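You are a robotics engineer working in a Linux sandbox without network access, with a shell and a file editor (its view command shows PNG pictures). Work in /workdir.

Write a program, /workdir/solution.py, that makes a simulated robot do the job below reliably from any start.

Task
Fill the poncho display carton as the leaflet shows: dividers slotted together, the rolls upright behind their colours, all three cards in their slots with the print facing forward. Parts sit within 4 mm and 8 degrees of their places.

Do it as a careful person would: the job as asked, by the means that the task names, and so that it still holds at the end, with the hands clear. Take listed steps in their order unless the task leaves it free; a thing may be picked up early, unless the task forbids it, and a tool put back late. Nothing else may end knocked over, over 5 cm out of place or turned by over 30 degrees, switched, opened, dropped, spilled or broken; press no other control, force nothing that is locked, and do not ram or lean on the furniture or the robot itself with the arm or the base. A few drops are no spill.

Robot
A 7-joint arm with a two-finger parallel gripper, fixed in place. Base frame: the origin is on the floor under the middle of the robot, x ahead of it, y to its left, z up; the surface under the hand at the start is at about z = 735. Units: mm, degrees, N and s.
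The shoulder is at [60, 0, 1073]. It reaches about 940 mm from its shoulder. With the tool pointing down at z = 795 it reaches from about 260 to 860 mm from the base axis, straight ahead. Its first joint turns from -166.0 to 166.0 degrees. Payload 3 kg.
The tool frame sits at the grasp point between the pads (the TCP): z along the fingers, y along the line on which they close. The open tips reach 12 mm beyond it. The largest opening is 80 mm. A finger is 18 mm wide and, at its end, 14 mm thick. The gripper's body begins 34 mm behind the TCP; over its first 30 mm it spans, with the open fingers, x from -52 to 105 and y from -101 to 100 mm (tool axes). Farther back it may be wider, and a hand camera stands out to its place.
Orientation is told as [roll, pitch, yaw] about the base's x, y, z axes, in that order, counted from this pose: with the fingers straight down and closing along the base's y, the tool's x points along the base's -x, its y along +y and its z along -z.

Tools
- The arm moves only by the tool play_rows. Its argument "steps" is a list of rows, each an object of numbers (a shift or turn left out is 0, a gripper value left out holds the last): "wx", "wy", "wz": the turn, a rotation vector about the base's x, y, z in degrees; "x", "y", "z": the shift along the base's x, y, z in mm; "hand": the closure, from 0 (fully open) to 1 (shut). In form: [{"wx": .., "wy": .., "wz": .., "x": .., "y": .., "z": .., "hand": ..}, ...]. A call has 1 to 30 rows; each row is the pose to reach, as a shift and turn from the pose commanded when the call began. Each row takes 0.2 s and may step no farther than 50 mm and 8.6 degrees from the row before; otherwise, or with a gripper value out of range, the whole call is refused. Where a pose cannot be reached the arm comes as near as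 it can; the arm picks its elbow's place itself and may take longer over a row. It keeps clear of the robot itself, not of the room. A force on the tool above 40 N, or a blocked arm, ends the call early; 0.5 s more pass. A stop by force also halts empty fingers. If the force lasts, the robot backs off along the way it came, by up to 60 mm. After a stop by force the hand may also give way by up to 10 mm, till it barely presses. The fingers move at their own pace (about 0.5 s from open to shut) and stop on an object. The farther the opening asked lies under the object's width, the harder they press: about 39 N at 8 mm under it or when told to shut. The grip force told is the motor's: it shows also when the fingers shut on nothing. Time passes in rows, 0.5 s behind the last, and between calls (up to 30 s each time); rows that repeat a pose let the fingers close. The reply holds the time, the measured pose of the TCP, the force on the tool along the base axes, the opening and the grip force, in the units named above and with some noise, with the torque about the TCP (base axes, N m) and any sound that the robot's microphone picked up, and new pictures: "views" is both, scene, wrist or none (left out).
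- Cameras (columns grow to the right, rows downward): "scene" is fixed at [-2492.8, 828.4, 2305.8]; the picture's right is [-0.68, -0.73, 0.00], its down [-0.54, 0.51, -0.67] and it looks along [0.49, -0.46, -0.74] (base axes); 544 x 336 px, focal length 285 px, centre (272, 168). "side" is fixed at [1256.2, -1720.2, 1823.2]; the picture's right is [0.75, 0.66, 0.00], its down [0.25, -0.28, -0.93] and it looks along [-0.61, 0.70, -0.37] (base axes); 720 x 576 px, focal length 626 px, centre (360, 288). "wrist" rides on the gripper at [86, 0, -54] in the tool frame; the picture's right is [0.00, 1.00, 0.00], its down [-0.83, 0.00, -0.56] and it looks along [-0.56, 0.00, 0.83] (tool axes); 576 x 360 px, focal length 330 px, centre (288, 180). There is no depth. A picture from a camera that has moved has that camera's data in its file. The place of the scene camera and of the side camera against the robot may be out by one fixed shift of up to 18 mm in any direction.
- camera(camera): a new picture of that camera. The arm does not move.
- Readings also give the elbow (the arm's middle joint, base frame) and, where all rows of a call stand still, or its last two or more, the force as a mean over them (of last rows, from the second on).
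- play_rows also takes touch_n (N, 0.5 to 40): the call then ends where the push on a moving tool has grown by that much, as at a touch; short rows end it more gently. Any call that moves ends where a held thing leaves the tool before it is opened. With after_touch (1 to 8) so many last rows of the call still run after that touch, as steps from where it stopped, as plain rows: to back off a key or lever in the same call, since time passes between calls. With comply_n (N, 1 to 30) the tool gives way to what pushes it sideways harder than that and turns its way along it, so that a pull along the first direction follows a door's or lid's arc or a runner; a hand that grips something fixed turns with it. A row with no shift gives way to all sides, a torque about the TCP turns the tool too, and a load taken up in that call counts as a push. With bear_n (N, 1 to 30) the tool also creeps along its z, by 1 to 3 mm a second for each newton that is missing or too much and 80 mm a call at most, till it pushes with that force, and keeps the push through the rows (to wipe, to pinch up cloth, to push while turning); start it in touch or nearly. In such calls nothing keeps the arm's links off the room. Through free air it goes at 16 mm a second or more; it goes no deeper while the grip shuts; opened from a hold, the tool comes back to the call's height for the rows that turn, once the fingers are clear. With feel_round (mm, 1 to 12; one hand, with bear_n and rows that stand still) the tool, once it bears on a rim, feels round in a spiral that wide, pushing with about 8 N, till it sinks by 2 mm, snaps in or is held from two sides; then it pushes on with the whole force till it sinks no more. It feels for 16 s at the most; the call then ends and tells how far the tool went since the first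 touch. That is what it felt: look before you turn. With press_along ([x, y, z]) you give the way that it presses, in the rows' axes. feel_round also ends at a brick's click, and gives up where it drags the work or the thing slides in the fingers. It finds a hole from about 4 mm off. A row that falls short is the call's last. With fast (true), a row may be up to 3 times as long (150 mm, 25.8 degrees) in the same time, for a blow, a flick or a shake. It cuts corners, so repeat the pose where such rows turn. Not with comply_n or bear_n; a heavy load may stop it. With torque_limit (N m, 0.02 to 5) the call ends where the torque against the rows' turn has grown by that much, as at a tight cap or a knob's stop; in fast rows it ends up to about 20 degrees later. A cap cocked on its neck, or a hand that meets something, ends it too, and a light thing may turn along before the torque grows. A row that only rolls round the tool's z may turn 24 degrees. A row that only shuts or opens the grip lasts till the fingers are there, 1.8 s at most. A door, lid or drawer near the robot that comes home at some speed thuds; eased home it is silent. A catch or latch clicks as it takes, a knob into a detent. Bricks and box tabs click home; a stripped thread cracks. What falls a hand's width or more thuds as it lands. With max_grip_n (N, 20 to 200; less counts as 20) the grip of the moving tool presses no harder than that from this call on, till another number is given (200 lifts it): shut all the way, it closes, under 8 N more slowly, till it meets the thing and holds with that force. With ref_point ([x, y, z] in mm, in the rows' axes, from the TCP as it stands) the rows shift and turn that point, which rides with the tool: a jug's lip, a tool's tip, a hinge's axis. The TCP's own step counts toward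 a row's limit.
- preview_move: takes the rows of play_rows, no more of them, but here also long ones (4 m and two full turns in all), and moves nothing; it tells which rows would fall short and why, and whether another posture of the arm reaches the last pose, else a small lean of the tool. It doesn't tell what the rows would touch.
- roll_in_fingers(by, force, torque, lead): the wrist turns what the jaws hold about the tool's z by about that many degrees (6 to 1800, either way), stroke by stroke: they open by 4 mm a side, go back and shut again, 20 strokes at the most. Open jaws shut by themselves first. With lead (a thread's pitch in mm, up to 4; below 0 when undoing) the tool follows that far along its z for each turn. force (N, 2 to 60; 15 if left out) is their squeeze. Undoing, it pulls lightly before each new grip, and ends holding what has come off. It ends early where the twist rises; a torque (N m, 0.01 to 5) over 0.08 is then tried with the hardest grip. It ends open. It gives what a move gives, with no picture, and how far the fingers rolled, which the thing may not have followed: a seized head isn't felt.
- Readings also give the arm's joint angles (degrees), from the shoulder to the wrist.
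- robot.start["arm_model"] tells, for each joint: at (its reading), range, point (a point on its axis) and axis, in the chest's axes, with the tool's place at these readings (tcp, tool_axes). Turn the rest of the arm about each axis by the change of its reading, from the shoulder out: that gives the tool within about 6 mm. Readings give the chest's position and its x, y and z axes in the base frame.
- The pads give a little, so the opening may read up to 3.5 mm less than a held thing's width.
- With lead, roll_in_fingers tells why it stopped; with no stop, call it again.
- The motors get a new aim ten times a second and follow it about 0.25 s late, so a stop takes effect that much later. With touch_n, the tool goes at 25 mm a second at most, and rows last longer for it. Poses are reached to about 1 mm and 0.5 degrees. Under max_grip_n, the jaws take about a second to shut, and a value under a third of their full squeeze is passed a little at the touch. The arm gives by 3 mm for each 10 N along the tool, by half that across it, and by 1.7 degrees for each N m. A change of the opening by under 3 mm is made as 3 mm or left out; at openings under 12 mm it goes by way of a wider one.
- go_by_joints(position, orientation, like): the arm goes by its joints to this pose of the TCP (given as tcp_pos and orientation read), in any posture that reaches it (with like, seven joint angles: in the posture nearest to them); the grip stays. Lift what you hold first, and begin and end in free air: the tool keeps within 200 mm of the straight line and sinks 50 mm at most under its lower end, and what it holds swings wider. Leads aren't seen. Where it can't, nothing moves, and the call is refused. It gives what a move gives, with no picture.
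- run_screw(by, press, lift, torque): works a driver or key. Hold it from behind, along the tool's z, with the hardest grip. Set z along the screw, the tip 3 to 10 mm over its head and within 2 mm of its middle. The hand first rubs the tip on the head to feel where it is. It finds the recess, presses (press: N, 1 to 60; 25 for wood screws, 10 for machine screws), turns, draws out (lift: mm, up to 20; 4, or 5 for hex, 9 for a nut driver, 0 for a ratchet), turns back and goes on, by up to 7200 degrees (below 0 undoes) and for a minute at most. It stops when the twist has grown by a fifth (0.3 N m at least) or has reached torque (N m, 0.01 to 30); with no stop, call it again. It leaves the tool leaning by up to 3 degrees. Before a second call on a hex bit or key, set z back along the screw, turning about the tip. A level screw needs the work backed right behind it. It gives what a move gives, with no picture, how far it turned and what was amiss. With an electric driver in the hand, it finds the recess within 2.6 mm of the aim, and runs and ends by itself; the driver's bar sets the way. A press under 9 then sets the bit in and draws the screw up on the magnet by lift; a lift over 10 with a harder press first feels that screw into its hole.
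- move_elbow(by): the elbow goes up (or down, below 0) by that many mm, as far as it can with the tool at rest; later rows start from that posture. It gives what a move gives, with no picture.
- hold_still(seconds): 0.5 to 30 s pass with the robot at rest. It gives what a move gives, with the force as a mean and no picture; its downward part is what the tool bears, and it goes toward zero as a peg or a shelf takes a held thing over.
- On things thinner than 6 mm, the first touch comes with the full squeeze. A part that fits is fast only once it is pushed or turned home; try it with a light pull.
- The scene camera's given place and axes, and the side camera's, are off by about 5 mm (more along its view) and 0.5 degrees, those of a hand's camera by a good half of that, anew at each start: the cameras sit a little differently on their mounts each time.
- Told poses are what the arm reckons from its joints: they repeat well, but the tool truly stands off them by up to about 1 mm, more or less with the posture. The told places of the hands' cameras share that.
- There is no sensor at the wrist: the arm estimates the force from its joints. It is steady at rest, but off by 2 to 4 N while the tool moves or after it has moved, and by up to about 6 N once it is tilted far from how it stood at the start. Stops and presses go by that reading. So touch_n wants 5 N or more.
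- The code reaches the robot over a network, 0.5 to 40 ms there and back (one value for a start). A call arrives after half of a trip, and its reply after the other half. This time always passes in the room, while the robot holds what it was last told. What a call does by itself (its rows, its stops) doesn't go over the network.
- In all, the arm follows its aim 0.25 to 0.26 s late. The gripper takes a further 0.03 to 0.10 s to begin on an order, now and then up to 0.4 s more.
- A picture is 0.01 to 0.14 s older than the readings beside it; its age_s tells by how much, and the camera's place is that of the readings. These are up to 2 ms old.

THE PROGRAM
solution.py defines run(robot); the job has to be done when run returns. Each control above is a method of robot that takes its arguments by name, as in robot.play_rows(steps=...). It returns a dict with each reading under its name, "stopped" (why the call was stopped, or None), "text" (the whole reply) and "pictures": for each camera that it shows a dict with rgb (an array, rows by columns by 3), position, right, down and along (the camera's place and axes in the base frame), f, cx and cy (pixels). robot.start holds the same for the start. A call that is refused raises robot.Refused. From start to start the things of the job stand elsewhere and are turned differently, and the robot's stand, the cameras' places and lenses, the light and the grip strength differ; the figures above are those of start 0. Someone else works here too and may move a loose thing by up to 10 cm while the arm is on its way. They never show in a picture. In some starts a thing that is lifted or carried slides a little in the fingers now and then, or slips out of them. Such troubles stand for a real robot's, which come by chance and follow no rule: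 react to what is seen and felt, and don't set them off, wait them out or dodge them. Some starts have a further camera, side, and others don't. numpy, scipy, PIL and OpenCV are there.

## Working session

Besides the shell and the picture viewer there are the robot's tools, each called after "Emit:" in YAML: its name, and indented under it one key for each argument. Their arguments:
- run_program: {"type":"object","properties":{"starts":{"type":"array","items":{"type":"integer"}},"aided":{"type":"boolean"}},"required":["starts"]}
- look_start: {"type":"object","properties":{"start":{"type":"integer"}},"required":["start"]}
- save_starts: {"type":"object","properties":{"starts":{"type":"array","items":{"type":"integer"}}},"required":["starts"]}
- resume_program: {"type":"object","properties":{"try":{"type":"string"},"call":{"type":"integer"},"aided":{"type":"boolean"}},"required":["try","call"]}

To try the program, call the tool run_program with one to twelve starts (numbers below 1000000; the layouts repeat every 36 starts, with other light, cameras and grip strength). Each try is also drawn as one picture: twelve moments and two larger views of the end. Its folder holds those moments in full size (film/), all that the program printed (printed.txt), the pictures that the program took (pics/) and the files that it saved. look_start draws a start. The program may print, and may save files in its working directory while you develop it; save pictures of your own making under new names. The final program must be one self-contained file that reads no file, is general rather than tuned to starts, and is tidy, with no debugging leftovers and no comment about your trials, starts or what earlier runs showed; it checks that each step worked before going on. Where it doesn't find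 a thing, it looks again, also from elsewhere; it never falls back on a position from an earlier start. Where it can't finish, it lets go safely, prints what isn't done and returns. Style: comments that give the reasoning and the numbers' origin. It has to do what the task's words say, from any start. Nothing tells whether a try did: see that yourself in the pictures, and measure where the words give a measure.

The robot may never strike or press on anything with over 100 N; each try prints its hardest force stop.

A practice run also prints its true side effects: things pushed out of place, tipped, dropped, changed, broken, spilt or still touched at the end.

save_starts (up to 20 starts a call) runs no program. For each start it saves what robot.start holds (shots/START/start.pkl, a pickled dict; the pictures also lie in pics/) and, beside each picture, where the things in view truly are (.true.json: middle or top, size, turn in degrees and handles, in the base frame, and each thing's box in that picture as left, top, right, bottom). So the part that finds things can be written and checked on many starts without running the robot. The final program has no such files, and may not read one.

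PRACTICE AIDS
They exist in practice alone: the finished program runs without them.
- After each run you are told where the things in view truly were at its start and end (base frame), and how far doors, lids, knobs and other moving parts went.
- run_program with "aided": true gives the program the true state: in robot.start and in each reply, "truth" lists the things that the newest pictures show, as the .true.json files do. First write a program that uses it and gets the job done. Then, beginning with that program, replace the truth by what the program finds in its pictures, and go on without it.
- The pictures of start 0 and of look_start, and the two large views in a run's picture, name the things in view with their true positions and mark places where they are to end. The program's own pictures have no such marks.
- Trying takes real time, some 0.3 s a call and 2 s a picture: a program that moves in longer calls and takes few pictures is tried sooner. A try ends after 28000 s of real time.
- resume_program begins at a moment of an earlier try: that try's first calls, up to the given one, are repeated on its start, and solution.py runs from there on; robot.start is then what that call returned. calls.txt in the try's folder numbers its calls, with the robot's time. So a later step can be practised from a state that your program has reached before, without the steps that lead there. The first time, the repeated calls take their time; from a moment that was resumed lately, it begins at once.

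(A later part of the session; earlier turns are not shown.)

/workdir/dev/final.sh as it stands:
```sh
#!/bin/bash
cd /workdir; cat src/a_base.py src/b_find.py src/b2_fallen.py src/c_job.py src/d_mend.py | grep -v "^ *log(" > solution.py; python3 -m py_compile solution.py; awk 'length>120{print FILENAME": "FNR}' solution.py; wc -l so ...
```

```bash
cd /workdir && sed -n 330,640p src/d_mend.py
```

```text
    def slides(self, sheet, foot, limit, distances, setback):
        """The ways in which a fingertip can slide a lying sheet, with its middle staying behind the limit in u.

        It is worth most to bring one corner far to the front while the middle stays back, near the lane.
        `setback` is how much of that worth a slide may lose.
        """
        face, clutter = apply(foot, face_of(sheet)), self.clutter(sheet)
        upstanding = clutter[clutter[:, 2] > self.mat[2, 3] + 2]
        spread = 0.4 * np.hypot(sheet.length, sheet.height)     # the radius at which its friction acts

        def clashes(frame):
            return np.sum(np.abs(heights_over(sheet, frame, upstanding) - 10) < 6)

        def worth(motion):
            u, v, _ = apply(inverse(self.mat) @ motion, face).T
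            return u.mean(), u.mean() / 2 - u.min() - 0.1 * abs(v.mean() - LANE)

        for direction, part, distance in product(range(0, 360, 15), (0, -0.4, 0.4, -0.8, 0.8), distances):
            along = pose(*face.mean(0), rz=heading(self.mat) + direction)
            seen = apply(inverse(along), face)
            aside = np.abs(seen[:, 1] - part * np.abs(seen[:, 1]).max())
            if aside.min() > 3:
                continue
            # The fingertip meets the edge at x, y; it would glance off one that slants too much across its width.
            x, y, z = min(seen[aside <= 3], key=first)
            slant = x - seen[aside < 16, 0].min()
            turn = np.degrees(-y * distance / (spread ** 2 + x ** 2 + y ** 2))
            motion = along @ pose(x + distance, y, rz=turn) @ pose(-x, -y) @ inverse(along)
            u, gain = np.subtract(worth(motion), (0, worth(np.eye(4))[1] - setback))
            if slant < 13 and gain > 2 and u - 0.15 * distance > limit and clashes(motion @ foot) <= clashes(foot):
                yield (gain * (1 - slant / 40), along @ pose(x - slant - 5, y, z),
                       along @ pose(x - slant / 2 + distance, y, z), motion @ foot)

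    def push_sheet(self, sheet, foot, limit, distances, setback=0):
        slides = self.slides(sheet, foot, limit, distances, setback)
        return self.push(slides, apply(foot, face_of(sheet)), self.clutter(sheet))

    def restand(self, sheet):
        """Look, take one step and look again until the sheet stands right in a stand; gives that stand."""
        expected, misses = None, 0
        for _ in range(30):
            self.travel = TRAVEL + 30       # the sheet may lie on top of something
            self.check_carton(0)
            with suppress(Trouble):         # or hide the mat's edge
                self.find_mat(self.mat)
            foot = self.find_fallen_sheet(sheet, expected)
            for stand in (sheet.stand, spare_stand(sheet)):
                if regrips_left(sheet, inverse(self.mat @ stand) @ foot) == 0:
                    return stand
            # A safe push keeps the sheet's middle on what bears it; a bold one lets it tip onto the next step down.
            u, _, z = apply(inverse(self.mat) @ foot, (0, 0, sheet.height / 2))
            firm, scant = (partial(self.carry_to_stand, sheet, foot, least_bite) for least_bite in (0.8, 0.4))
            safe = partial(self.push_sheet, sheet, foot, FRONT_RAIL + 5 if z > 5 else BOARD_FRONT + 6, (50, 25, 12))
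            bold = partial(self.push_sheet, sheet, foot, max(u - 24, TABLE_FRONT + 10), (25, 12))
            if misses > 1:
                remedies = safe, bold, firm, scant
            elif z < RAIL + 4:
                remedies = firm, safe, scant, bold
            else:
                remedies = firm, scant, safe, bold
            # If nothing else goes, a push in any direction may still free it.
            for remedy in (*remedies, partial(bold, setback=40)):
                expected = remedy()
                if expected is not None:
                    misses = misses + 1 if expected is foot else 0
                    break
            else:
                raise Stuck(f'the {sheet.name} lies where the fingers can neither get under it nor push it')
        raise Stuck(f'the {sheet.name} could not be brought back into a stand')


# ---------------------------------------------------------------- standing a fallen roll up

class RollRescue(Rescue, RollWork):
    """Accounts for all rolls, and stands those that have fallen on the mat again."""

    def find_fallen_roll(self, colour, views):
        """The foot frame of a missing roll, sought between the rolls' place and the carton, then farther off.

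        `views` keeps the pictures by place, for the next missing roll. The score is a product of four shares,
        so 0.2 means that two thirds of each agree.
        """
        for way, places in ((((-40, -400), (-40, 120)), [(-40, -280), (-40, -40)]),
                            (((-40, -480), (-40, 400)), [(-40, 200), (-80, -420)])):
            guess = None
            for _ in range(2):
                for place in places if guess is None else [tuple(self.on_plan(guess))]:
                    views[place] = views.get(place) or self.views_round(place)
                score = roll_score(sum(views.values(), []), self.tints[colour], self.roll_outlines())
                guess, clarity = self.search(score, way, (ROLL_HEIGHT, 2 * ROLL_RADIUS), (9, 7, 5, 4, 3, 2.2), guess)
            if clarity > 0.2:
                return guess @ pose(rx=-90) @ pose(z=-ROLL_HEIGHT / 2)
        return None

    def take_stock(self):
        """Find out which rolls are in their cells, which stand on the mat and which have fallen, the highest first."""
        in_cells, views = self.rolls_in_carton(), {}
        self.done += [name for name, roll in in_cells.items() if roll.colour in name and name not in self.done]
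        self.survey_rolls()
        strays = [roll for name, roll in in_cells.items() if roll.colour not in name]
        self.fallen = [pose(*roll.place) for roll in strays]
        missing = (Counter(cell.colour for cell in self.empty_cells())
                   - Counter(roll.colour for roll in self.rolls + strays))
        for colour in missing.elements():
            foot = self.find_fallen_roll(colour, views) if colour in self.tints else None
            if foot is not None:
                self.fallen.append(foot)
        self.fallen.sort(key=lambda foot: -apply(foot, (0, 0, ROLL_HEIGHT / 2))[2])

    def plan_raising(self, foot, clutter):
        """The tool's pose for taking a fallen roll, its opening, the grip and how to put the roll down.

        The hand leans against the roll's axis, so that it comes from above both now and when the roll stands.
        A roll that can't be stood up at once is first laid down near the robot.
        """
        ways = ([(lean, False) for lean in (0, 20, 35, 45, 55, 65, 75, 90)]
                + [(lean, True) for lean in (90, 70, 110, 50, 130, 145)])
        for (lean, lying), opening, height, way in product(ways, (62, 54), (ROLL_GRIP, 62, 48, 85, 30, 14), (-1, 1)):
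            grip = pose(z=height, ry=way * lean) @ DOWN
            rest = pose(z=ROLL_RADIUS, ry=-90 * way) @ pose(z=-ROLL_HEIGHT / 2) if lying else np.eye(4)
            tools = [tool for tool in foot @ pose(rz=np.arange(0, 360, 10)) @ grip
                     if abs(tool[2, 1]) < 0.4 and tool[2, 2] < -0.5 and self.approachable(tool)]
            rooms = [self.room(tool, opening, clutter) for tool in tools]
            options = [(min(room, 10) - 10 * abs(tool[2, 1]), tool) for room, tool in zip(rooms, tools) if room > 2]
            if (options and room_for(grip, 50, ROLL_OUTLINE) > 1
                    and apply(rest, hand_corners(grip, 60))[:, 2].min() > 7):
                with suppress(Trouble):
                    self.free_spot(apply(rest, ROLL_OUTLINE), rest @ grip, 60, clutter)
                    tool = max(options, key=first)[1]
                    log('RAISE', lean, height, lying, opening, tool[:3, 2] @ self.mat[:3, :3])
                    return tool, opening, grip, rest
        return None

    def raise_roll(self, foot):
        """Pick a fallen roll up and put it on the mat; False if it is hemmed in."""
        arm, plan = self.arm, self.plan_raising(foot, self.clutter(foot))
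        if plan is None:
            return False
        tool, opening, grip, rest = plan
        arm.set_jaws(opening)
        self.go(raised(tool, 60))
        arm.move(tool, step=6, touch_n=8)
        log('REACHED', difference(tool, arm.tool)[0])
        if not arm.grasp(2 * ROLL_RADIUS, 25):
            raise Trouble('the fingers missed a fallen roll')
        self.fallen, self.false_caps = [other for other in self.fallen if other is not foot], []
        self.travel, self.put_back = TRAVEL + 30, partial(self.set_roll_down, grip, rest)
        self.move(raised(arm.aim, 60), step=15)
        self.put_back()
        return True

    def nudges(self, foot):
        """The slides, lengthwise or across, that bring a lying roll to where it can be taken; short ones gain most."""
        clutter, outline = self.clutter(foot), apply(foot, ROLL_OUTLINE)
        in_the_way = cKDTree(clutter[clutter[:, 2] > outline[:, 2].min() + 5])
        middle = apply(foot, (0, 0, ROLL_HEIGHT / 2))
        for turn, distance in product((0, 90, 180, 270), range(25, 250, 25)):
            along = pose(*middle, rz=heading(foot @ pose(ry=-90)) + turn)
            shift = distance * along[:3, 0]
            u, v, _ = apply(inverse(self.mat), middle + shift)
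            free = [in_the_way.query(outline + part * shift)[0].min() for part in (0, 0.25, 0.5, 0.75, 1)]
            if (abs(foot[2, 2]) < 0.3 and min(free[1:]) > min(free[0] - 1, 6) and u > BOARD_FRONT + 30
                    and abs(v) < BOARD_SIDE - 60 and self.plan_raising(pose(*shift) @ foot, clutter)):
                # The fingertip pushes level with the axis, or higher up where there is less room.
                for back, up in ((23, 0), (17, 20)) if turn % 180 else ((50, 0), (50, 10)):
                    yield (100 + min(free[-1], 30) - distance / 4, along @ pose(-back - 5, 0, up),
                           along @ pose(distance - back, 0, up), pose(*shift) @ foot)

    def nudge_roll(self, foot):
        return self.push(self.nudges(foot), apply(foot, ROLL_OUTLINE), self.clutter(foot)) is not None

    def ready_cells(self):
        """The empty cells that no fallen roll comes near and for which a roll stands on the mat."""
        def covered(cell):
            offsets = [apply(foot, ROLL_OUTLINE) - apply(self.carton, cell.place) for foot in self.fallen]
            return any(np.linalg.norm(offset[:, :2], axis=1).min() < ROLL_RADIUS + 9 for offset in offsets)

        return [cell for cell in self.empty_cells()
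                if not covered(cell) and any(roll.colour == cell.colour for roll in self.rolls)]

    def tidy_rolls(self):
        """Stand the fallen rolls up. One that is hemmed in waits until the others are out of its way."""
        for _ in range(10):
            self.travel = TRAVEL + 30
            self.take_stock()
            if any(map(self.raise_roll, self.fallen)):
                continue
            if self.ready_cells() or not any(map(self.nudge_roll, self.fallen)):
                return


# ---------------------------------------------------------------- the whole job

class Job(SheetRescue, RollRescue):
    """Takes the leaflet's steps in their order, and mends what goes wrong on the way."""

    def __init__(self, robot):
        super().__init__(robot)
        self.mishaps = 0

    def empty_hand(self):
        """Put back what is still held, or else set it down where it is, and draw the open hand away."""
        arm = self.arm
        for _ in range(3):
            with suppress(Trouble):
                if arm.held_width:
                    self.put_back()
        with suppress(Trouble):
            if arm.held_width:
                arm.move(raised(arm.aim, -400), touch_n=8)
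        arm.set_jaws(np.clip(arm.opening + 10, 22, 80))
        arm.move(within_reach(arm.aim @ pose(z=-40)), step=12, touch_n=15)
        self.travel = TRAVEL

    def recover(self, trouble):
        """Make ready for another attempt, unless that is of no use; the count only guards against endless ones."""
        log('TROUBLE', trouble)
        self.mishaps += 1
        if isinstance(trouble, Stuck) or self.mishaps > 16:
            raise trouble
        print(f'Mishap at part {len(self.done) + 1}: {trouble}.')
        self.empty_hand()

    def fit_sheets(self, sheets):
        for sheet in sheets:
            in_doubt = False
            while sheet.name not in self.done:
                try:
                    stand = self.restand(sheet) if in_doubt else sheet.stand
                    foot = self.see_sheet(sheet, self.mat @ stand)
                    if foot is None:
                        raise Trouble(f'the {sheet.name} is not in its stand')
                    self.fit_sheet(sheet, foot)
                    self.done.append(sheet.name)
                except Trouble as trouble:
                    self.recover(trouble)
                    # A sheet that slipped out may have dropped back into its stand, so that is looked at first.
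                    in_doubt = in_doubt or not isinstance(trouble, Lost)

    def check_cells(self):
        """Count a cell as filled only if a roll of its colour is seen standing in it."""
        seen = self.rolls_in_carton()
        wrong = [cell.name for cell in CELLS if cell.name not in seen or seen[cell.name].colour != cell.colour]
        self.done = [name for name in self.done if name not in wrong]

    def fit_rolls(self):
        in_doubt = False
        while self.empty_cells():
            try:
                if in_doubt or not self.ready_cells():
                    self.tidy_rolls()
                    in_doubt = False
                    if self.empty_cells() and not self.ready_cells():
                        raise Stuck('a roll has fallen where it cannot be found or taken')
                else:
                    cell = self.ready_cells()[0]
                    self.fit_roll(cell)
                    self.done.append(cell.name)
                    if not self.empty_cells():
                        self.check_cells()
                        if self.empty_cells():
                            raise Trouble('a roll does not stand in its cell')
            except Trouble as trouble:
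                self.recover(trouble)
                in_doubt = True

    def check_cards(self):
        """Count a card as fitted only if it is seen in its slot.

        The slot hides the header's tab, and the white leaflet behind it leaves its outline less contrast.
        """
        for card in CARDS:
            if self.see_sheet(card._replace(tab=card.length), self.carton @ card.seat, 4, 0.18) is None:
                self.done.remove(card.name)
                raise Trouble(f'the {card.name} is not seen in its slot')

    def do(self):
        self.calibrate()
        self.learn_tints(self.find_mat(self.carton))    # the carton stands in the middle of the mat at first
        self.survey_rolls()
        self.fit_sheets(DIVIDERS)
        self.fit_rolls()
        self.fit_sheets(CARDS)
        self.check_cards()      # which leaves the open hand well over the carton


def run(robot):
    job = Job(robot)
    try:
        job.do()
    except (Trouble, robot.Refused) as trouble:
        print(f'Stopped: {trouble}.')
        with suppress(Trouble, robot.Refused):
            job.empty_hand()
            if job.carton is not None:
                job.move(job.at_travel_height(job.arm.aim), touch_n=15)
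    undone = [part.name for part in DIVIDERS + CELLS + CARDS if part.name not in job.done]
    print(f'Not done: {", ".join(undone)}.' if undone else 'The carton is filled.')
```

```bash
cd /workdir && dev/final.sh && cp solution.py dev/snap/final_v19.py && grep -n "log(\|truth\|open(" solution.py | grep -v "np.log" ; python3 -m pyflakes solution.py 2>/dev/null; diff dev/snap/final_v18.py solution.py
```

```text
1944 solution.py
1379:        # So many guesses that some come within the widest gap of the truth; a fiftieth lie round an earlier one.
668,671c668,674
< def likeness(view, tint):
<     """How well each pixel's tint agrees: 1 up to 35 % off, as light and shade make it, and 0 from 60 % on."""
<     off = np.linalg.norm(tint_of(view.rgb) - tint, axis=2) / max(np.linalg.norm(tint), 0.3)
<     return np.float32(2.4 - 4 * off).clip(0, 1)
---
> def likeness(view, tint, rivals=()):
>     """How well each pixel's tint agrees: 1 up to 35 % off, as light and shade make it, and 0 from 60 % on.
> 
>     A pixel that is nearer to one of the rival tints counts 0.
>     """
>     offs = np.array([np.linalg.norm(tint_of(view.rgb) - each, axis=2) for each in (tint, *rivals)])
>     return np.float32(2.4 - 4 * offs[0] / max(np.linalg.norm(tint), 0.3)).clip(0, 1) * (offs.argmin(0) == 0)
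679c682
< def sheet_score(views, sheet, tints, panels, leaflet):
---
> def sheet_score(views, sheet, tints, rivals, panels, leaflet):
691c694
<                                  np.max([likeness(view, tint) for tint in tints], 0)]))
---
>                                  np.max([likeness(view, tint, rivals) for tint in tints], 0)]))
1115a1119,1126
>     def take_anew(self, sheet):
>         """Put the held sheet into the spare stand, where it drops square, and take it from there."""
>         self.put_back()
>         foot = self.see_sheet(sheet, self.mat @ spare_stand(sheet), 60)     # anywhere along the rails
>         if foot is None:
>             raise Trouble(f'the {sheet.name} is not in the spare stand')
>         return self.take_sheet(sheet, foot)
> 
1143a1155
>             arm.aim = arm.tool      # count from where the tool is, or the arm's error would add up from stop to stop
1156a1169
>         A sheet that is taller than it is long would only turn farther when pressed on the mat, so it is taken anew.
1163c1176,1179
<             grip = self.level_on_mat(sheet, grip)
---
>             if sheet.length > sheet.height:
>                 grip = self.level_on_mat(sheet, grip)
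>             else:
>                 grip, side = self.take_anew(sheet)
1510c1526,1527
<         score = sheet_score(views, sheet, tints, panels, leaflet)
---
>         rivals = [self.tints[colour] for colour in HUES if colour in self.tints]    # yellow and red are close to orange
>         score = sheet_score(views, sheet, tints, rivals, panels, leaflet)
1849a1867
>         print(f'Mishap at part {len(self.done) + 1}: {trouble}.')
```

Emit:
run_program:
  starts: [236,237,238,239,240,241,242,243,244,245,246,247]

```text
start 236: the program ran to its end; ended at 803 s after 423 calls; force stops 0; side effects: none; picture: runs/053_start236/film.png
truly, at the start (base frame, mm): long divider middle [60.0, 590.0, 774.0], turned -45.0 degrees; long divider middle [91.0, 621.0, 774.0], turned -45.0 degrees; short divider middle [121.0, 651.0, 774.0], turned -45.0 degrees; short divider middle [151.0, 682.0, 774.0], turned -45.0 degrees; short divider middle [182.0, 712.0, 774.0], turned -45.0 degrees; yellow poncho roll middle [511.0, 141.0, 796.0], turned 24.0 degrees; yellow poncho roll middle [571.0, 328.0, 796.0], turned -51.0 degrees; yellow poncho roll middle [397.0, 270.0, 796.0], turned -70.0 degrees; red poncho roll middle [571.0, 212.0, 796.0], turned -35.0 degrees; red poncho roll middle [629.0, 386.0, 796.0], turned -50.0 degrees; red poncho roll middle [455.0, 328.0, 796.0], turned -69.0 degrees; blue poncho roll middle [641.0, 273.0, 796.0], turned 58.0 degrees; blue poncho roll middle [455.0, 212.0, 796.0], turned -53.0 degrees; blue poncho roll middle [513.0, 386.0, 796.0], turned -68.0 degrees; green poncho roll middle [687.0, 328.0, 796.0], turned -33.0 degrees; green poncho roll middle [513.0, 270.0, 796.0], turned -52.0 degrees
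truly, at the end (base frame, mm): long divider middle [381.0, 521.0, 778.0], turned -45.0 degrees; long divider middle [344.0, 483.0, 778.0], turned -45.0 degrees; short divider middle [325.0, 539.0, 778.0], turned -135.0 degrees; short divider middle [363.0, 501.0, 778.0], turned -135.0 degrees; short divider middle [400.0, 465.0, 778.0], turned -134.0 degrees; yellow poncho roll middle [307.0, 557.0, 800.0], turned 24.0 degrees; yellow poncho roll middle [269.0, 520.0, 800.0], turned -51.0 degrees; yellow poncho roll middle [344.0, 596.0, 800.0], turned -70.0 degrees; red poncho roll middle [343.0, 520.0, 800.0], turned -34.0 degrees; red poncho roll middle [306.0, 483.0, 800.0], turned -50.0 degrees; red poncho roll middle [383.0, 556.0, 800.0], turned -69.0 degrees; blue poncho roll middle [344.0, 445.0, 800.0], turned 58.0 degrees; blue poncho roll middle [419.0, 521.0, 800.0], turned -53.0 degrees; blue poncho roll middle [382.0, 483.0, 800.0], turned -68.0 degrees; green poncho roll middle [382.0, 408.0, 800.0], turned -33.0 degrees; green poncho roll middle [456.0, 483.0, 800.0], turned -52.0 degrees
The carton is filled.

start 237: the program ran to its end; ended at 834 s after 453 calls; force stops 0; side effects: none; picture: runs/053_start237/film.png
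truly, at the start (base frame, mm): long divider middle [60.0, 520.0, 774.0], turned -45.0 degrees; long divider middle [91.0, 550.0, 774.0], turned -45.0 degrees; short divider middle [121.0, 581.0, 774.0], turned -45.0 degrees; short divider middle [151.0, 611.0, 774.0], turned -45.0 degrees; short divider middle [182.0, 641.0, 774.0], turned -45.0 degrees; yellow poncho roll middle [513.0, 83.0, 796.0], turned -36.0 degrees; yellow poncho roll middle [593.0, 252.0, 796.0], turned -164.0 degrees; yellow poncho roll middle [397.0, 199.0, 796.0], turned -70.0 degrees; red poncho roll middle [571.0, 141.0, 796.0], turned -35.0 degrees; red poncho roll middle [629.0, 315.0, 796.0], turned -50.0 degrees; red poncho roll middle [455.0, 257.0, 796.0], turned -69.0 degrees; blue poncho roll middle [653.0, 197.0, 796.0], turned -120.0 degrees; blue poncho roll middle [455.0, 141.0, 796.0], turned -53.0 degrees; blue poncho roll middle [513.0, 315.0, 796.0], turned -68.0 degrees; green poncho roll middle [709.0, 257.0, 796.0], turned 41.0 degrees; green poncho roll middle [513.0, 199.0, 796.0], turned -52.0 degrees
truly, at the end (base frame, mm): long divider middle [382.0, 450.0, 778.0], turned -45.0 degrees; long divider middle [345.0, 413.0, 778.0], turned -45.0 degrees; short divider middle [326.0, 468.0, 778.0], turned -135.0 degrees; short divider middle [363.0, 431.0, 778.0], turned -135.0 degrees; short divider middle [401.0, 394.0, 778.0], turned -135.0 degrees; yellow poncho roll middle [308.0, 488.0, 800.0], turned -36.0 degrees; yellow poncho roll middle [271.0, 449.0, 800.0], turned -166.0 degrees; yellow poncho roll middle [345.0, 524.0, 800.0], turned -70.0 degrees; red poncho roll middle [346.0, 449.0, 800.0], turned -34.0 degrees; red poncho roll middle [308.0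, 412.0, 800.0], turned -50.0 degrees; red poncho roll middle [383.0, 487.0, 800.0], turned -69.0 degrees; blue poncho roll middle [345.0, 375.0, 800.0], turned -120.0 degrees; blue poncho roll middle [420.0, 450.0, 800.0], turned -53.0 degrees; blue poncho roll middle [382.0, 412.0, 800.0], turned -68.0 degrees; green poncho roll middle [381.0, 337.0, 800.0], turned 41.0 degrees; green poncho roll middle [457.0, 412.0, 800.0], turned -52.0 degrees
Mishap at part 8: it slipped out of the fingers.
Mishap at part 10: it slipped out of the fingers.
The carton is filled.

start 238: the program ran to its end; ended at 791 s after 416 calls; force stops 1, the hardest at 40 N; side effects: none; picture: runs/053_start238/film.png
truly, at the start (base frame, mm): long divider middle [95.0, 626.0, 774.0], turned -45.0 degrees; long divider middle [126.0, 656.0, 774.0], turned -45.0 degrees; short divider middle [156.0, 687.0, 774.0], turned -45.0 degrees; short divider middle [187.0, 717.0, 774.0], turned -45.0 degrees; short divider middle [217.0, 747.0, 774.0], turned -45.0 degrees; yellow poncho roll middle [549.0, 190.0, 796.0], turned -36.0 degrees; yellow poncho roll middle [607.0, 363.0, 796.0], turned -51.0 degrees; yellow poncho roll middle [428.0, 317.0, 796.0], turned 11.0 degrees; red poncho roll middle [607.0, 247.0, 796.0], turned -35.0 degrees; red poncho roll middle [646.0, 416.0, 796.0], turned -139.0 degrees; red poncho roll middle [491.0, 363.0, 796.0], turned -69.0 degrees; blue poncho roll middle [665.0, 305.0, 796.0], turned -34.0 degrees; blue poncho roll middle [491.0, 247.0, 796.0], turned -53.0 degrees; blue poncho roll middle [549.0, 421.0, 796.0], turned -68.0 degrees; green poncho roll middle [723.0, 363.0, 796.0], turned -33.0 degrees; green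 poncho roll middle [538.0, 301.0, 796.0], turned -112.0 degrees
truly, at the end (base frame, mm): long divider middle [420.0, 559.0, 778.0], turned -45.0 degrees; long divider middle [382.0, 522.0, 778.0], turned -45.0 degrees; short divider middle [364.0, 579.0, 778.0], turned -136.0 degrees; short divider middle [401.0, 540.0, 778.0], turned -136.0 degrees; short divider middle [438.0, 503.0, 778.0], turned -135.0 degrees; yellow poncho roll middle [346.0, 597.0, 800.0], turned -36.0 degrees; yellow poncho roll middle [308.0, 561.0, 800.0], turned -51.0 degrees; yellow poncho roll middle [383.0, 635.0, 800.0], turned 11.0 degrees; red poncho roll middle [382.0, 559.0, 800.0], turned -35.0 degrees; red poncho roll middle [345.0, 523.0, 800.0], turned -140.0 degrees; red poncho roll middle [421.0, 597.0, 800.0], turned -69.0 degrees; blue poncho roll middle [382.0, 485.0, 800.0], turned -34.0 degrees; blue poncho roll middle [458.0, 560.0, 800.0], turned -54.0 degrees; blue poncho roll middle [420.0, 522.0, 800.0], turned -68.0 degrees; green poncho roll middle [419.0, 447.0, 800.0], turned -34.0 degrees; green poncho roll middle [494.0, 521.0, 800.0], turned -112.0 degrees
The carton is filled.

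start 239: the program ran to its end; ended at 1903 s after 845 calls; force stops 0; side effects: none; picture: runs/053_start239/film.png
truly, at the start (base frame, mm): long divider middle [-11.0, 590.0, 774.0], turned -45.0 degrees; long divider middle [20.0, 621.0, 774.0], turned -45.0 degrees; short divider middle [50.0, 651.0, 774.0], turned -45.0 degrees; short divider middle [81.0, 682.0, 774.0], turned -45.0 degrees; short divider middle [111.0, 712.0, 774.0], turned -45.0 degrees; yellow poncho roll middle [450.0, 148.0, 796.0], turned 34.0 degrees; yellow poncho roll middle [501.0, 328.0, 796.0], turned -51.0 degrees; yellow poncho roll middle [327.0, 270.0, 796.0], turned -70.0 degrees; red poncho roll middle [501.0, 212.0, 796.0], turned -35.0 degrees; red poncho roll middle [559.0, 386.0, 796.0], turned -50.0 degrees; red poncho roll middle [385.0, 328.0, 796.0], turned -69.0 degrees; blue poncho roll middle [559.0, 270.0, 796.0], turned -34.0 degrees; blue poncho roll middle [385.0, 212.0, 796.0], turned -53.0 degrees; blue poncho roll middle [443.0, 386.0, 796.0], turned -68.0 degrees; green poncho roll middle [617.0, 328.0, 796.0], turned -33.0 degrees; green poncho roll middle [443.0, 270.0, 796.0], turned -52.0 degrees
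truly, at the end (base frame, mm): long divider middle [314.0, 524.0, 778.0], turned -45.0 degrees; long divider middle [276.0, 486.0, 778.0], turned -45.0 degrees; short divider middle [257.0, 542.0, 778.0], turned -135.0 degrees; short divider middle [295.0, 505.0, 778.0], turned -135.0 degrees; short divider middle [333.0, 468.0, 778.0], turned -135.0 degrees; yellow poncho roll middle [239.0, 561.0, 800.0], turned 34.0 degrees; yellow poncho roll middle [201.0, 524.0, 800.0], turned -51.0 degrees; yellow poncho roll middle [276.0, 598.0, 800.0], turned -70.0 degrees; red poncho roll middle [275.0, 523.0, 800.0], turned -35.0 degrees; red poncho roll middle [239.0, 487.0, 800.0], turned -51.0 degrees; red poncho roll middle [314.0, 562.0, 800.0], turned -69.0 degrees; blue poncho roll middle [276.0, 449.0, 800.0], turned -34.0 degrees; blue poncho roll middle [352.0, 524.0, 800.0], turned -53.0 degrees; blue poncho roll middle [313.0, 486.0, 800.0], turned -68.0 degrees; green poncho roll middle [313.0, 411.0, 800.0], turned -33.0 degrees; green poncho roll middle [389.0, 486.0, 800.0], turned -52.0 degrees
Mishap at part 1: it slipped out of the fingers.
Mishap at part 1: the back long divider is not in its stand.
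Mishap at part 2: it slipped out of the fingers.
Mishap at part 2: the front long divider is not in its stand.
Mishap at part 3: it slipped out of the fingers.
Mishap at part 11: it slipped out of the fingers.
The carton is filled.

start 240: the program ran to its end; ended at 1021 s after 519 calls; force stops 0; side effects: none; picture: runs/053_start240/film.png
truly, at the start (base frame, mm): long divider middle [95.0, 626.0, 774.0], turned -45.0 degrees; long divider middle [126.0, 656.0, 774.0], turned -45.0 degrees; short divider middle [156.0, 687.0, 774.0], turned -45.0 degrees; short divider middle [187.0, 717.0, 774.0], turned -45.0 degrees; short divider middle [217.0, 747.0, 774.0], turned -45.0 degrees; yellow poncho roll middle [549.0, 190.0, 796.0], turned -36.0 degrees; yellow poncho roll middle [607.0, 363.0, 796.0], turned -51.0 degrees; yellow poncho roll middle [433.0, 305.0, 796.0], turned -70.0 degrees; red poncho roll middle [607.0, 247.0, 796.0], turned -35.0 degrees; red poncho roll middle [665.0, 421.0, 796.0], turned -50.0 degrees; red poncho roll middle [491.0, 363.0, 796.0], turned -69.0 degrees; blue poncho roll middle [665.0, 305.0, 796.0], turned -34.0 degrees; blue poncho roll middle [491.0, 247.0, 796.0], turned -53.0 degrees; blue poncho roll middle [534.0, 426.0, 796.0], turned 10.0 degrees; green poncho roll middle [723.0, 363.0, 796.0], turned -33.0 degrees; green poncho roll middle [549.0, 305.0, 796.0], turned -52.0 degrees
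truly, at the end (base frame, mm): long divider middle [418.0, 558.0, 778.0], turned -45.0 degrees; long divider middle [381.0, 520.0, 778.0], turned -45.0 degrees; short divider middle [363.0, 577.0, 778.0], turned -135.0 degrees; short divider middle [400.0, 539.0, 778.0], turned -135.0 degrees; short divider middle [437.0, 502.0, 778.0], turned -134.0 degrees; yellow poncho roll middle [343.0, 596.0, 800.0], turned -36.0 degrees; yellow poncho roll middle [305.0, 558.0, 800.0], turned -51.0 degrees; yellow poncho roll middle [381.0, 633.0, 800.0], turned -70.0 degrees; red poncho roll middle [381.0, 558.0, 800.0], turned -35.0 degrees; red poncho roll middle [343.0, 520.0, 800.0], turned -50.0 degrees; red poncho roll middle [418.0, 596.0, 800.0], turned -70.0 degrees; blue poncho roll middle [382.0, 483.0, 800.0], turned -34.0 degrees; blue poncho roll middle [456.0, 559.0, 800.0], turned -53.0 degrees; blue poncho roll middle [417.0, 521.0, 800.0], turned 10.0 degrees; green poncho roll middle [418.0, 446.0, 800.0], turned -33.0 degrees; green poncho roll middle [493.0, 520.0, 800.0], turned -46.0 degrees
Mishap at part 9: it slipped out of the fingers.
Mishap at part 15: it slipped out of the fingers.
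The carton is filled.

start 241: the program ran to its end; ended at 860 s after 457 calls; force stops 0; side effects: none; picture: runs/053_start241/film.png
truly, at the start (base frame, mm): long divider middle [202.0, 590.0, 774.0], turned -45.0 degrees; long divider middle [232.0, 621.0, 774.0], turned -45.0 degrees; short divider middle [262.0, 651.0, 774.0], turned -45.0 degrees; short divider middle [293.0, 682.0, 774.0], turned -45.0 degrees; short divider middle [323.0, 712.0, 774.0], turned -45.0 degrees; yellow poncho roll middle [655.0, 154.0, 796.0], turned -36.0 degrees; yellow poncho roll middle [713.0, 328.0, 796.0], turned -51.0 degrees; yellow poncho roll middle [540.0, 288.0, 796.0], turned -52.0 degrees; red poncho roll middle [713.0, 212.0, 796.0], turned -35.0 degrees; red poncho roll middle [771.0, 386.0, 796.0], turned -50.0 degrees; red poncho roll middle [597.0, 328.0, 796.0], turned -69.0 degrees; blue poncho roll middle [771.0, 270.0, 796.0], turned -34.0 degrees; blue poncho roll middle [597.0, 212.0, 796.0], turned -53.0 degrees; blue poncho roll middle [655.0, 386.0, 796.0], turned -68.0 degrees; green poncho roll middle [829.0, 328.0, 796.0], turned -33.0 degrees; green poncho roll middle [655.0, 270.0, 796.0], turned -52.0 degrees
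truly, at the end (base frame, mm): long divider middle [523.0, 522.0, 778.0], turned -45.0 degrees; long divider middle [486.0, 484.0, 778.0], turned -45.0 degrees; short divider middle [468.0, 541.0, 778.0], turned -135.0 degrees; short divider middle [505.0, 504.0, 778.0], turned -135.0 degrees; short divider middle [542.0, 466.0, 778.0], turned -135.0 degrees; yellow poncho roll middle [448.0, 559.0, 800.0], turned -36.0 degrees; yellow poncho roll middle [411.0, 522.0, 800.0], turned -51.0 degrees; yellow poncho roll middle [486.0, 597.0, 800.0], turned -37.0 degrees; red poncho roll middle [486.0, 522.0, 800.0], turned -34.0 degrees; red poncho roll middle [449.0, 484.0, 800.0], turned -50.0 degrees; red poncho roll middle [524.0, 560.0, 800.0], turned -69.0 degrees; blue poncho roll middle [486.0, 447.0, 800.0], turned -34.0 degrees; blue poncho roll middle [561.0, 523.0, 800.0], turned -53.0 degrees; blue poncho roll middle [524.0, 484.0, 800.0], turned -68.0 degrees; green poncho roll middle [524.0, 409.0, 800.0], turned -33.0 degrees; green poncho roll middle [598.0, 485.0, 800.0], turned -52.0 degrees
The carton is filled.

start 242: the program ran to its end; ended at 898 s after 486 calls; force stops 0; side effects: none; picture: runs/053_start242/film.png
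truly, at the start (base frame, mm): long divider middle [95.0, 484.0, 774.0], turned -45.0 degrees; long divider middle [126.0, 515.0, 774.0], turned -45.0 degrees; short divider middle [156.0, 545.0, 774.0], turned -45.0 degrees; short divider middle [187.0, 576.0, 774.0], turned -45.0 degrees; short divider middle [217.0, 606.0, 774.0], turned -45.0 degrees; yellow poncho roll middle [549.0, 48.0, 796.0], turned -36.0 degrees; yellow poncho roll middle [607.0, 222.0, 796.0], turned -51.0 degrees; yellow poncho roll middle [433.0, 164.0, 796.0], turned -70.0 degrees; red poncho roll middle [607.0, 106.0, 796.0], turned -35.0 degrees; red poncho roll middle [681.0, 281.0, 796.0], turned -52.0 degrees; red poncho roll middle [491.0, 222.0, 796.0], turned -69.0 degrees; blue poncho roll middle [665.0, 164.0, 796.0], turned -34.0 degrees; blue poncho roll middle [491.0, 106.0, 796.0], turned -53.0 degrees; blue poncho roll middle [549.0, 280.0, 796.0], turned -68.0 degrees; green poncho roll middle [723.0, 222.0, 796.0], turned -33.0 degrees; green poncho roll middle [549.0, 164.0, 796.0], turned -52.0 degrees
truly, at the end (base frame, mm): long divider middle [418.0, 416.0, 778.0], turned -45.0 degrees; long divider middle [381.0, 379.0, 778.0], turned -45.0 degrees; short divider middle [361.0, 435.0, 778.0], turned -135.0 degrees; short divider middle [400.0, 398.0, 778.0], turned -135.0 degrees; short divider middle [437.0, 361.0, 778.0], turned -134.0 degrees; yellow poncho roll middle [343.0, 454.0, 800.0], turned -36.0 degrees; yellow poncho roll middle [305.0, 417.0, 800.0], turned -51.0 degrees; yellow poncho roll middle [380.0, 492.0, 800.0], turned -69.0 degrees; red poncho roll middle [380.0, 417.0, 800.0], turned -35.0 degrees; red poncho roll middle [344.0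, 379.0, 800.0], turned -52.0 degrees; red poncho roll middle [417.0, 455.0, 800.0], turned -69.0 degrees; blue poncho roll middle [380.0, 342.0, 800.0], turned -34.0 degrees; blue poncho roll middle [456.0, 417.0, 800.0], turned -53.0 degrees; blue poncho roll middle [418.0, 380.0, 800.0], turned -68.0 degrees; green poncho roll middle [418.0, 305.0, 800.0], turned -33.0 degrees; green poncho roll middle [493.0, 380.0, 800.0], turned -52.0 degrees
The carton is filled.

start 243: the program ran to its end; ended at 765 s after 409 calls; force stops 0; side effects: none; picture: runs/053_start243/film.png
truly, at the start (base frame, mm): long divider middle [95.0, 555.0, 774.0], turned -45.0 degrees; long divider middle [126.0, 585.0, 774.0], turned -45.0 degrees; short divider middle [156.0, 616.0, 774.0], turned -45.0 degrees; short divider middle [187.0, 646.0, 774.0], turned -45.0 degrees; short divider middle [217.0, 677.0, 774.0], turned -45.0 degrees; yellow poncho roll middle [549.0, 119.0, 796.0], turned -36.0 degrees; yellow poncho roll middle [607.0, 293.0, 796.0], turned -51.0 degrees; yellow poncho roll middle [433.0, 235.0, 796.0], turned -70.0 degrees; red poncho roll middle [607.0, 177.0, 796.0], turned -35.0 degrees; red poncho roll middle [665.0, 351.0, 796.0], turned -50.0 degrees; red poncho roll middle [491.0, 293.0, 796.0], turned -69.0 degrees; blue poncho roll middle [665.0, 235.0, 796.0], turned -34.0 degrees; blue poncho roll middle [491.0, 177.0, 796.0], turned -53.0 degrees; blue poncho roll middle [549.0, 351.0, 796.0], turned -68.0 degrees; green poncho roll middle [723.0, 293.0, 796.0], turned -33.0 degrees; green poncho roll middle [549.0, 235.0, 796.0], turned -52.0 degrees
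truly, at the end (base frame, mm): long divider middle [419.0, 488.0, 778.0], turned -45.0 degrees; long divider middle [381.0, 450.0, 778.0], turned -45.0 degrees; short divider middle [363.0, 506.0, 778.0], turned -135.0 degrees; short divider middle [400.0, 468.0, 778.0], turned -135.0 degrees; short divider middle [437.0, 432.0, 778.0], turned -135.0 degrees; yellow poncho roll middle [344.0, 525.0, 800.0], turned -36.0 degrees; yellow poncho roll middle [306.0, 488.0, 800.0], turned -51.0 degrees; yellow poncho roll middle [382.0, 563.0, 800.0], turned -70.0 degrees; red poncho roll middle [382.0, 487.0, 800.0], turned -35.0 degrees; red poncho roll middle [344.0, 450.0, 800.0], turned -50.0 degrees; red poncho roll middle [420.0, 524.0, 800.0], turned -69.0 degrees; blue poncho roll middle [382.0, 412.0, 800.0], turned -34.0 degrees; blue poncho roll middle [457.0, 487.0, 800.0], turned -53.0 degrees; blue poncho roll middle [419.0, 450.0, 800.0], turned -68.0 degrees; green poncho roll middle [419.0, 375.0, 800.0], turned -33.0 degrees; green poncho roll middle [493.0, 450.0, 800.0], turned -52.0 degrees
The carton is filled.

start 244: the program ran to its end; ended at 769 s after 413 calls; force stops 0; side effects: none; picture: runs/053_start244/film.png
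truly, at the start (base frame, mm): long divider middle [95.0, 484.0, 774.0], turned -45.0 degrees; long divider middle [126.0, 515.0, 774.0], turned -45.0 degrees; short divider middle [156.0, 545.0, 774.0], turned -45.0 degrees; short divider middle [187.0, 576.0, 774.0], turned -45.0 degrees; short divider middle [217.0, 606.0, 774.0], turned -45.0 degrees; yellow poncho roll middle [549.0, 48.0, 796.0], turned -36.0 degrees; yellow poncho roll middle [607.0, 222.0, 796.0], turned -51.0 degrees; yellow poncho roll middle [433.0, 164.0, 796.0], turned -70.0 degrees; red poncho roll middle [607.0, 106.0, 796.0], turned -35.0 degrees; red poncho roll middle [665.0, 280.0, 796.0], turned -50.0 degrees; red poncho roll middle [491.0, 222.0, 796.0], turned -69.0 degrees; blue poncho roll middle [665.0, 164.0, 796.0], turned -34.0 degrees; blue poncho roll middle [491.0, 106.0, 796.0], turned -53.0 degrees; blue poncho roll middle [549.0, 280.0, 796.0], turned -68.0 degrees; green poncho roll middle [743.0, 214.0, 796.0], turned 67.0 degrees; green poncho roll middle [549.0, 164.0, 796.0], turned -52.0 degrees
truly, at the end (base frame, mm): long divider middle [416.0, 414.0, 778.0], turned -45.0 degrees; long divider middle [379.0, 376.0, 778.0], turned -45.0 degrees; short divider middle [360.0, 432.0, 778.0], turned -135.0 degrees; short divider middle [398.0, 395.0, 778.0], turned -135.0 degrees; short divider middle [436.0, 358.0, 778.0], turned -135.0 degrees; yellow poncho roll middle [342.0, 450.0, 800.0], turned -35.0 degrees; yellow poncho roll middle [304.0, 413.0, 800.0], turned -51.0 degrees; yellow poncho roll middle [379.0, 489.0, 800.0], turned -70.0 degrees; red poncho roll middle [379.0, 413.0, 800.0], turned -35.0 degrees; red poncho roll middle [342.0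, 377.0, 800.0], turned -50.0 degrees; red poncho roll middle [416.0, 451.0, 800.0], turned -69.0 degrees; blue poncho roll middle [379.0, 338.0, 800.0], turned -34.0 degrees; blue poncho roll middle [454.0, 414.0, 800.0], turned -53.0 degrees; blue poncho roll middle [416.0, 376.0, 800.0], turned -68.0 degrees; green poncho roll middle [417.0, 301.0, 800.0], turned 67.0 degrees; green poncho roll middle [491.0, 376.0, 800.0], turned -52.0 degrees
The carton is filled.

start 245: the program ran to its end; ended at 760 s after 415 calls; force stops 0; side effects: none; picture: runs/053_start245/film.png
truly, at the start (base frame, mm): long divider middle [95.0, 555.0, 774.0], turned -45.0 degrees; long divider middle [126.0, 585.0, 774.0], turned -45.0 degrees; short divider middle [156.0, 616.0, 774.0], turned -45.0 degrees; short divider middle [187.0, 646.0, 774.0], turned -45.0 degrees; short divider middle [217.0, 677.0, 774.0], turned -45.0 degrees; yellow poncho roll middle [549.0, 119.0, 796.0], turned -36.0 degrees; yellow poncho roll middle [607.0, 293.0, 796.0], turned -51.0 degrees; yellow poncho roll middle [433.0, 235.0, 796.0], turned -70.0 degrees; red poncho roll middle [607.0, 177.0, 796.0], turned -35.0 degrees; red poncho roll middle [665.0, 351.0, 796.0], turned -50.0 degrees; red poncho roll middle [491.0, 293.0, 796.0], turned -69.0 degrees; blue poncho roll middle [665.0, 235.0, 796.0], turned -34.0 degrees; blue poncho roll middle [491.0, 177.0, 796.0], turned -53.0 degrees; blue poncho roll middle [549.0, 351.0, 796.0], turned -68.0 degrees; green poncho roll middle [733.0, 291.0, 796.0], turned 24.0 degrees; green poncho roll middle [549.0, 235.0, 796.0], turned -52.0 degrees
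truly, at the end (base frame, mm): long divider middle [418.0, 486.0, 778.0], turned -45.0 degrees; long divider middle [381.0, 449.0, 778.0], turned -45.0 degrees; short divider middle [363.0, 505.0, 778.0], turned -135.0 degrees; short divider middle [399.0, 468.0, 778.0], turned -135.0 degrees; short divider middle [437.0, 430.0, 778.0], turned -135.0 degrees; yellow poncho roll middle [343.0, 524.0, 800.0], turned -36.0 degrees; yellow poncho roll middle [307.0, 486.0, 800.0], turned -51.0 degrees; yellow poncho roll middle [381.0, 561.0, 800.0], turned -70.0 degrees; red poncho roll middle [382.0, 486.0, 800.0], turned -35.0 degrees; red poncho roll middle [343.0, 448.0, 800.0], turned -50.0 degrees; red poncho roll middle [419.0, 524.0, 800.0], turned -69.0 degrees; blue poncho roll middle [380.0, 411.0, 800.0], turned -34.0 degrees; blue poncho roll middle [456.0, 487.0, 800.0], turned -53.0 degrees; blue poncho roll middle [418.0, 449.0, 800.0], turned -68.0 degrees; green poncho roll middle [419.0, 374.0, 800.0], turned 24.0 degrees; green poncho roll middle [492.0, 449.0, 800.0], turned -52.0 degrees
The carton is filled.

start 246: the program ran to its end; ended at 838 s after 451 calls; force stops 0; side effects: none; picture: runs/053_start246/film.png
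truly, at the start (base frame, mm): long divider middle [131.0, 590.0, 774.0], turned -45.0 degrees; long divider middle [161.0, 621.0, 774.0], turned -45.0 degrees; short divider middle [192.0, 651.0, 774.0], turned -45.0 degrees; short divider middle [222.0, 682.0, 774.0], turned -45.0 degrees; short divider middle [252.0, 712.0, 774.0], turned -45.0 degrees; yellow poncho roll middle [584.0, 154.0, 796.0], turned -36.0 degrees; yellow poncho roll middle [642.0, 328.0, 796.0], turned -51.0 degrees; yellow poncho roll middle [468.0, 270.0, 796.0], turned -70.0 degrees; red poncho roll middle [642.0, 212.0, 796.0], turned -35.0 degrees; red poncho roll middle [700.0, 386.0, 796.0], turned -50.0 degrees; red poncho roll middle [526.0, 328.0, 796.0], turned -69.0 degrees; blue poncho roll middle [700.0, 270.0, 796.0], turned -34.0 degrees; blue poncho roll middle [526.0, 212.0, 796.0], turned -53.0 degrees; blue poncho roll middle [584.0, 386.0, 796.0], turned -68.0 degrees; green poncho roll middle [758.0, 328.0, 796.0], turned -33.0 degrees; green poncho roll middle [584.0, 270.0, 796.0], turned -52.0 degrees
truly, at the end (base frame, mm): long divider middle [452.0, 521.0, 778.0], turned -45.0 degrees; long divider middle [415.0, 483.0, 778.0], turned -45.0 degrees; short divider middle [396.0, 539.0, 778.0], turned -135.0 degrees; short divider middle [434.0, 501.0, 778.0], turned -135.0 degrees; short divider middle [471.0, 465.0, 778.0], turned -134.0 degrees; yellow poncho roll middle [377.0, 557.0, 800.0], turned -35.0 degrees; yellow poncho roll middle [341.0, 519.0, 800.0], turned -53.0 degrees; yellow poncho roll middle [415.0, 595.0, 800.0], turned -69.0 degrees; red poncho roll middle [413.0, 520.0, 800.0], turned -34.0 degrees; red poncho roll middle [378.0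, 482.0, 800.0], turned -50.0 degrees; red poncho roll middle [452.0, 557.0, 800.0], turned -69.0 degrees; blue poncho roll middle [416.0, 445.0, 800.0], turned -33.0 degrees; blue poncho roll middle [490.0, 521.0, 800.0], turned -53.0 degrees; blue poncho roll middle [453.0, 482.0, 800.0], turned -68.0 degrees; green poncho roll middle [453.0, 407.0, 800.0], turned -34.0 degrees; green poncho roll middle [527.0, 484.0, 800.0], turned -52.0 degrees
Mishap at part 8: it slipped out of the fingers.
Mishap at part 17: it slipped out of the fingers.
The carton is filled.

start 247: the program ran to its end; ended at 859 s after 465 calls; force stops 0; side effects: none; picture: runs/053_start247/film.png
truly, at the start (base frame, mm): long divider middle [60.0, 520.0, 774.0], turned -45.0 degrees; long divider middle [91.0, 550.0, 774.0], turned -45.0 degrees; short divider middle [121.0, 581.0, 774.0], turned -45.0 degrees; short divider middle [151.0, 611.0, 774.0], turned -45.0 degrees; short divider middle [182.0, 641.0, 774.0], turned -45.0 degrees; yellow poncho roll middle [513.0, 83.0, 796.0], turned -36.0 degrees; yellow poncho roll middle [571.0, 257.0, 796.0], turned -51.0 degrees; yellow poncho roll middle [397.0, 199.0, 796.0], turned -70.0 degrees; red poncho roll middle [571.0, 141.0, 796.0], turned -35.0 degrees; red poncho roll middle [629.0, 315.0, 796.0], turned -50.0 degrees; red poncho roll middle [455.0, 257.0, 796.0], turned -69.0 degrees; blue poncho roll middle [629.0, 199.0, 796.0], turned -34.0 degrees; blue poncho roll middle [455.0, 141.0, 796.0], turned -53.0 degrees; blue poncho roll middle [513.0, 315.0, 796.0], turned -68.0 degrees; green poncho roll middle [697.0, 241.0, 796.0], turned 159.0 degrees; green poncho roll middle [513.0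, 199.0, 796.0], turned -52.0 degrees
truly, at the end (base frame, mm): long divider middle [384.0, 453.0, 778.0], turned -45.0 degrees; long divider middle [346.0, 416.0, 778.0], turned -45.0 degrees; short divider middle [327.0, 471.0, 778.0], turned -135.0 degrees; short divider middle [365.0, 435.0, 778.0], turned -135.0 degrees; short divider middle [402.0, 396.0, 778.0], turned -135.0 degrees; yellow poncho roll middle [309.0, 491.0, 800.0], turned -32.0 degrees; yellow poncho roll middle [272.0, 453.0, 800.0], turned -51.0 degrees; yellow poncho roll middle [347.0, 526.0, 800.0], turned -70.0 degrees; red poncho roll middle [347.0, 452.0, 800.0], turned -35.0 degrees; red poncho roll middle [309.0, 415.0, 800.0], turned -50.0 degrees; red poncho roll middle [384.0, 490.0, 800.0], turned -69.0 degrees; blue poncho roll middle [346.0, 377.0, 800.0], turned -34.0 degrees; blue poncho roll middle [422.0, 453.0, 800.0], turned -53.0 degrees; blue poncho roll middle [384.0, 415.0, 800.0], turned -68.0 degrees; green poncho roll middle [383.0, 340.0, 800.0], turned 161.0 degrees; green poncho roll middle [459.0, 415.0, 800.0], turned -52.0 degrees
Mishap at part 7: it slipped out of the fingers.
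Mishap at part 17: it slipped out of the fingers.
The carton is filled.
```

```bash
cd /workdir && cmp solution.py dev/snap/final_v19.py && cmp solution.py runs/053_start236/solution.py && echo same && cat dev/last.py && cat dev/meas.py && ls runs/053_start236 && ls runs/053_start236/film && cat runs/053_start239/printed.txt
```

```text
same
import sys,glob,cv2,numpy as np
ims=[]
for r in sorted(glob.glob(f'runs/{sys.argv[1]}_start*')):
    f=sorted(glob.glob(r+'/pics/*_wrist.png'),key=lambda s:int(s.split('/')[-1].split('_')[0]))
    im=cv2.imread(f[-int(sys.argv[2])]); im=np.ascontiguousarray(im[::-1,::-1]); cv2.putText(im,r[-3:],(5,20),0,.7,(255,0,255),2); ims.append(im)
while len(ims)%3: ims.append(ims[0]*0)
cv2.imwrite('/tmp/m.png',np.vstack([np.hstack(ims[i:i+3]) for i in range(0,len(ims),3)]))
import sys,numpy as np
from scipy.optimize import least_squares
for line in sys.stdin:
    if not line.strip(): continue
    name,div,rolls=line.split('|')
    D=np.array(div.split(),float).reshape(-1,2); T=rolls.split()
    nominal=np.array([(26.5,0),(-26.5,0),(0,53),(0,0),(0,-53)])[:len(D)]
    R=lambda a:np.array([[np.cos(a),-np.sin(a)],[np.sin(a),np.cos(a)]])
    f=least_squares(lambda p:(nominal@R(p[2]).T+p[:2]-D).ravel(),[*D[3],np.arctan2(*(D[0]-D[1])[::-1])]); p=f.x
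    out=[]
    for c,x,y in zip(T[::3],T[1::3],T[2::3]):
        uv=(np.array([float(x),float(y)])-p[:2])@R(p[2]); v=dict(y=79.5,r=26.5,b=-26.5,g=-79.5)[c]
        out.append((np.hypot(uv[0]-53*round(uv[0]/53),uv[1]-v),c,round(uv[0]/53),(uv-(53*round(uv[0]/53),v)).round(1)))
    out.sort(key=lambda o:-o[0])
    print(name,'dividers',np.abs(f.fun).max().round(1),'cells',len({o[1:3] for o in out}),'worst',[(round(float(o[0]),1),o[1],o[2],o[3].tolist()) for o in out[:2]])
calls.txt
film
film.png
pics
printed.txt
solution.py
00_0s.png
01_37s.png
02_66s.png
03_101s.png
04_147s.png
05_186s.png
06_265s.png
07_333s.png
08_457s.png
09_631s.png
10_703s.png
11_803s.png
Mishap at part 1: it slipped out of the fingers.
Mishap at part 1: the back long divider is not in its stand.
Mishap at part 2: it slipped out of the fingers.
Mishap at part 2: the front long divider is not in its stand.
Mishap at part 3: it slipped out of the fingers.
Mishap at part 11: it slipped out of the fingers.
The carton is filled.
```

```bash
cd /workdir && python3 dev/last.py 053 1 && python3 -c "
from PIL import Image; print(Image.open('/tmp/m.png').size)"
```

```text
(1728, 1440)
```

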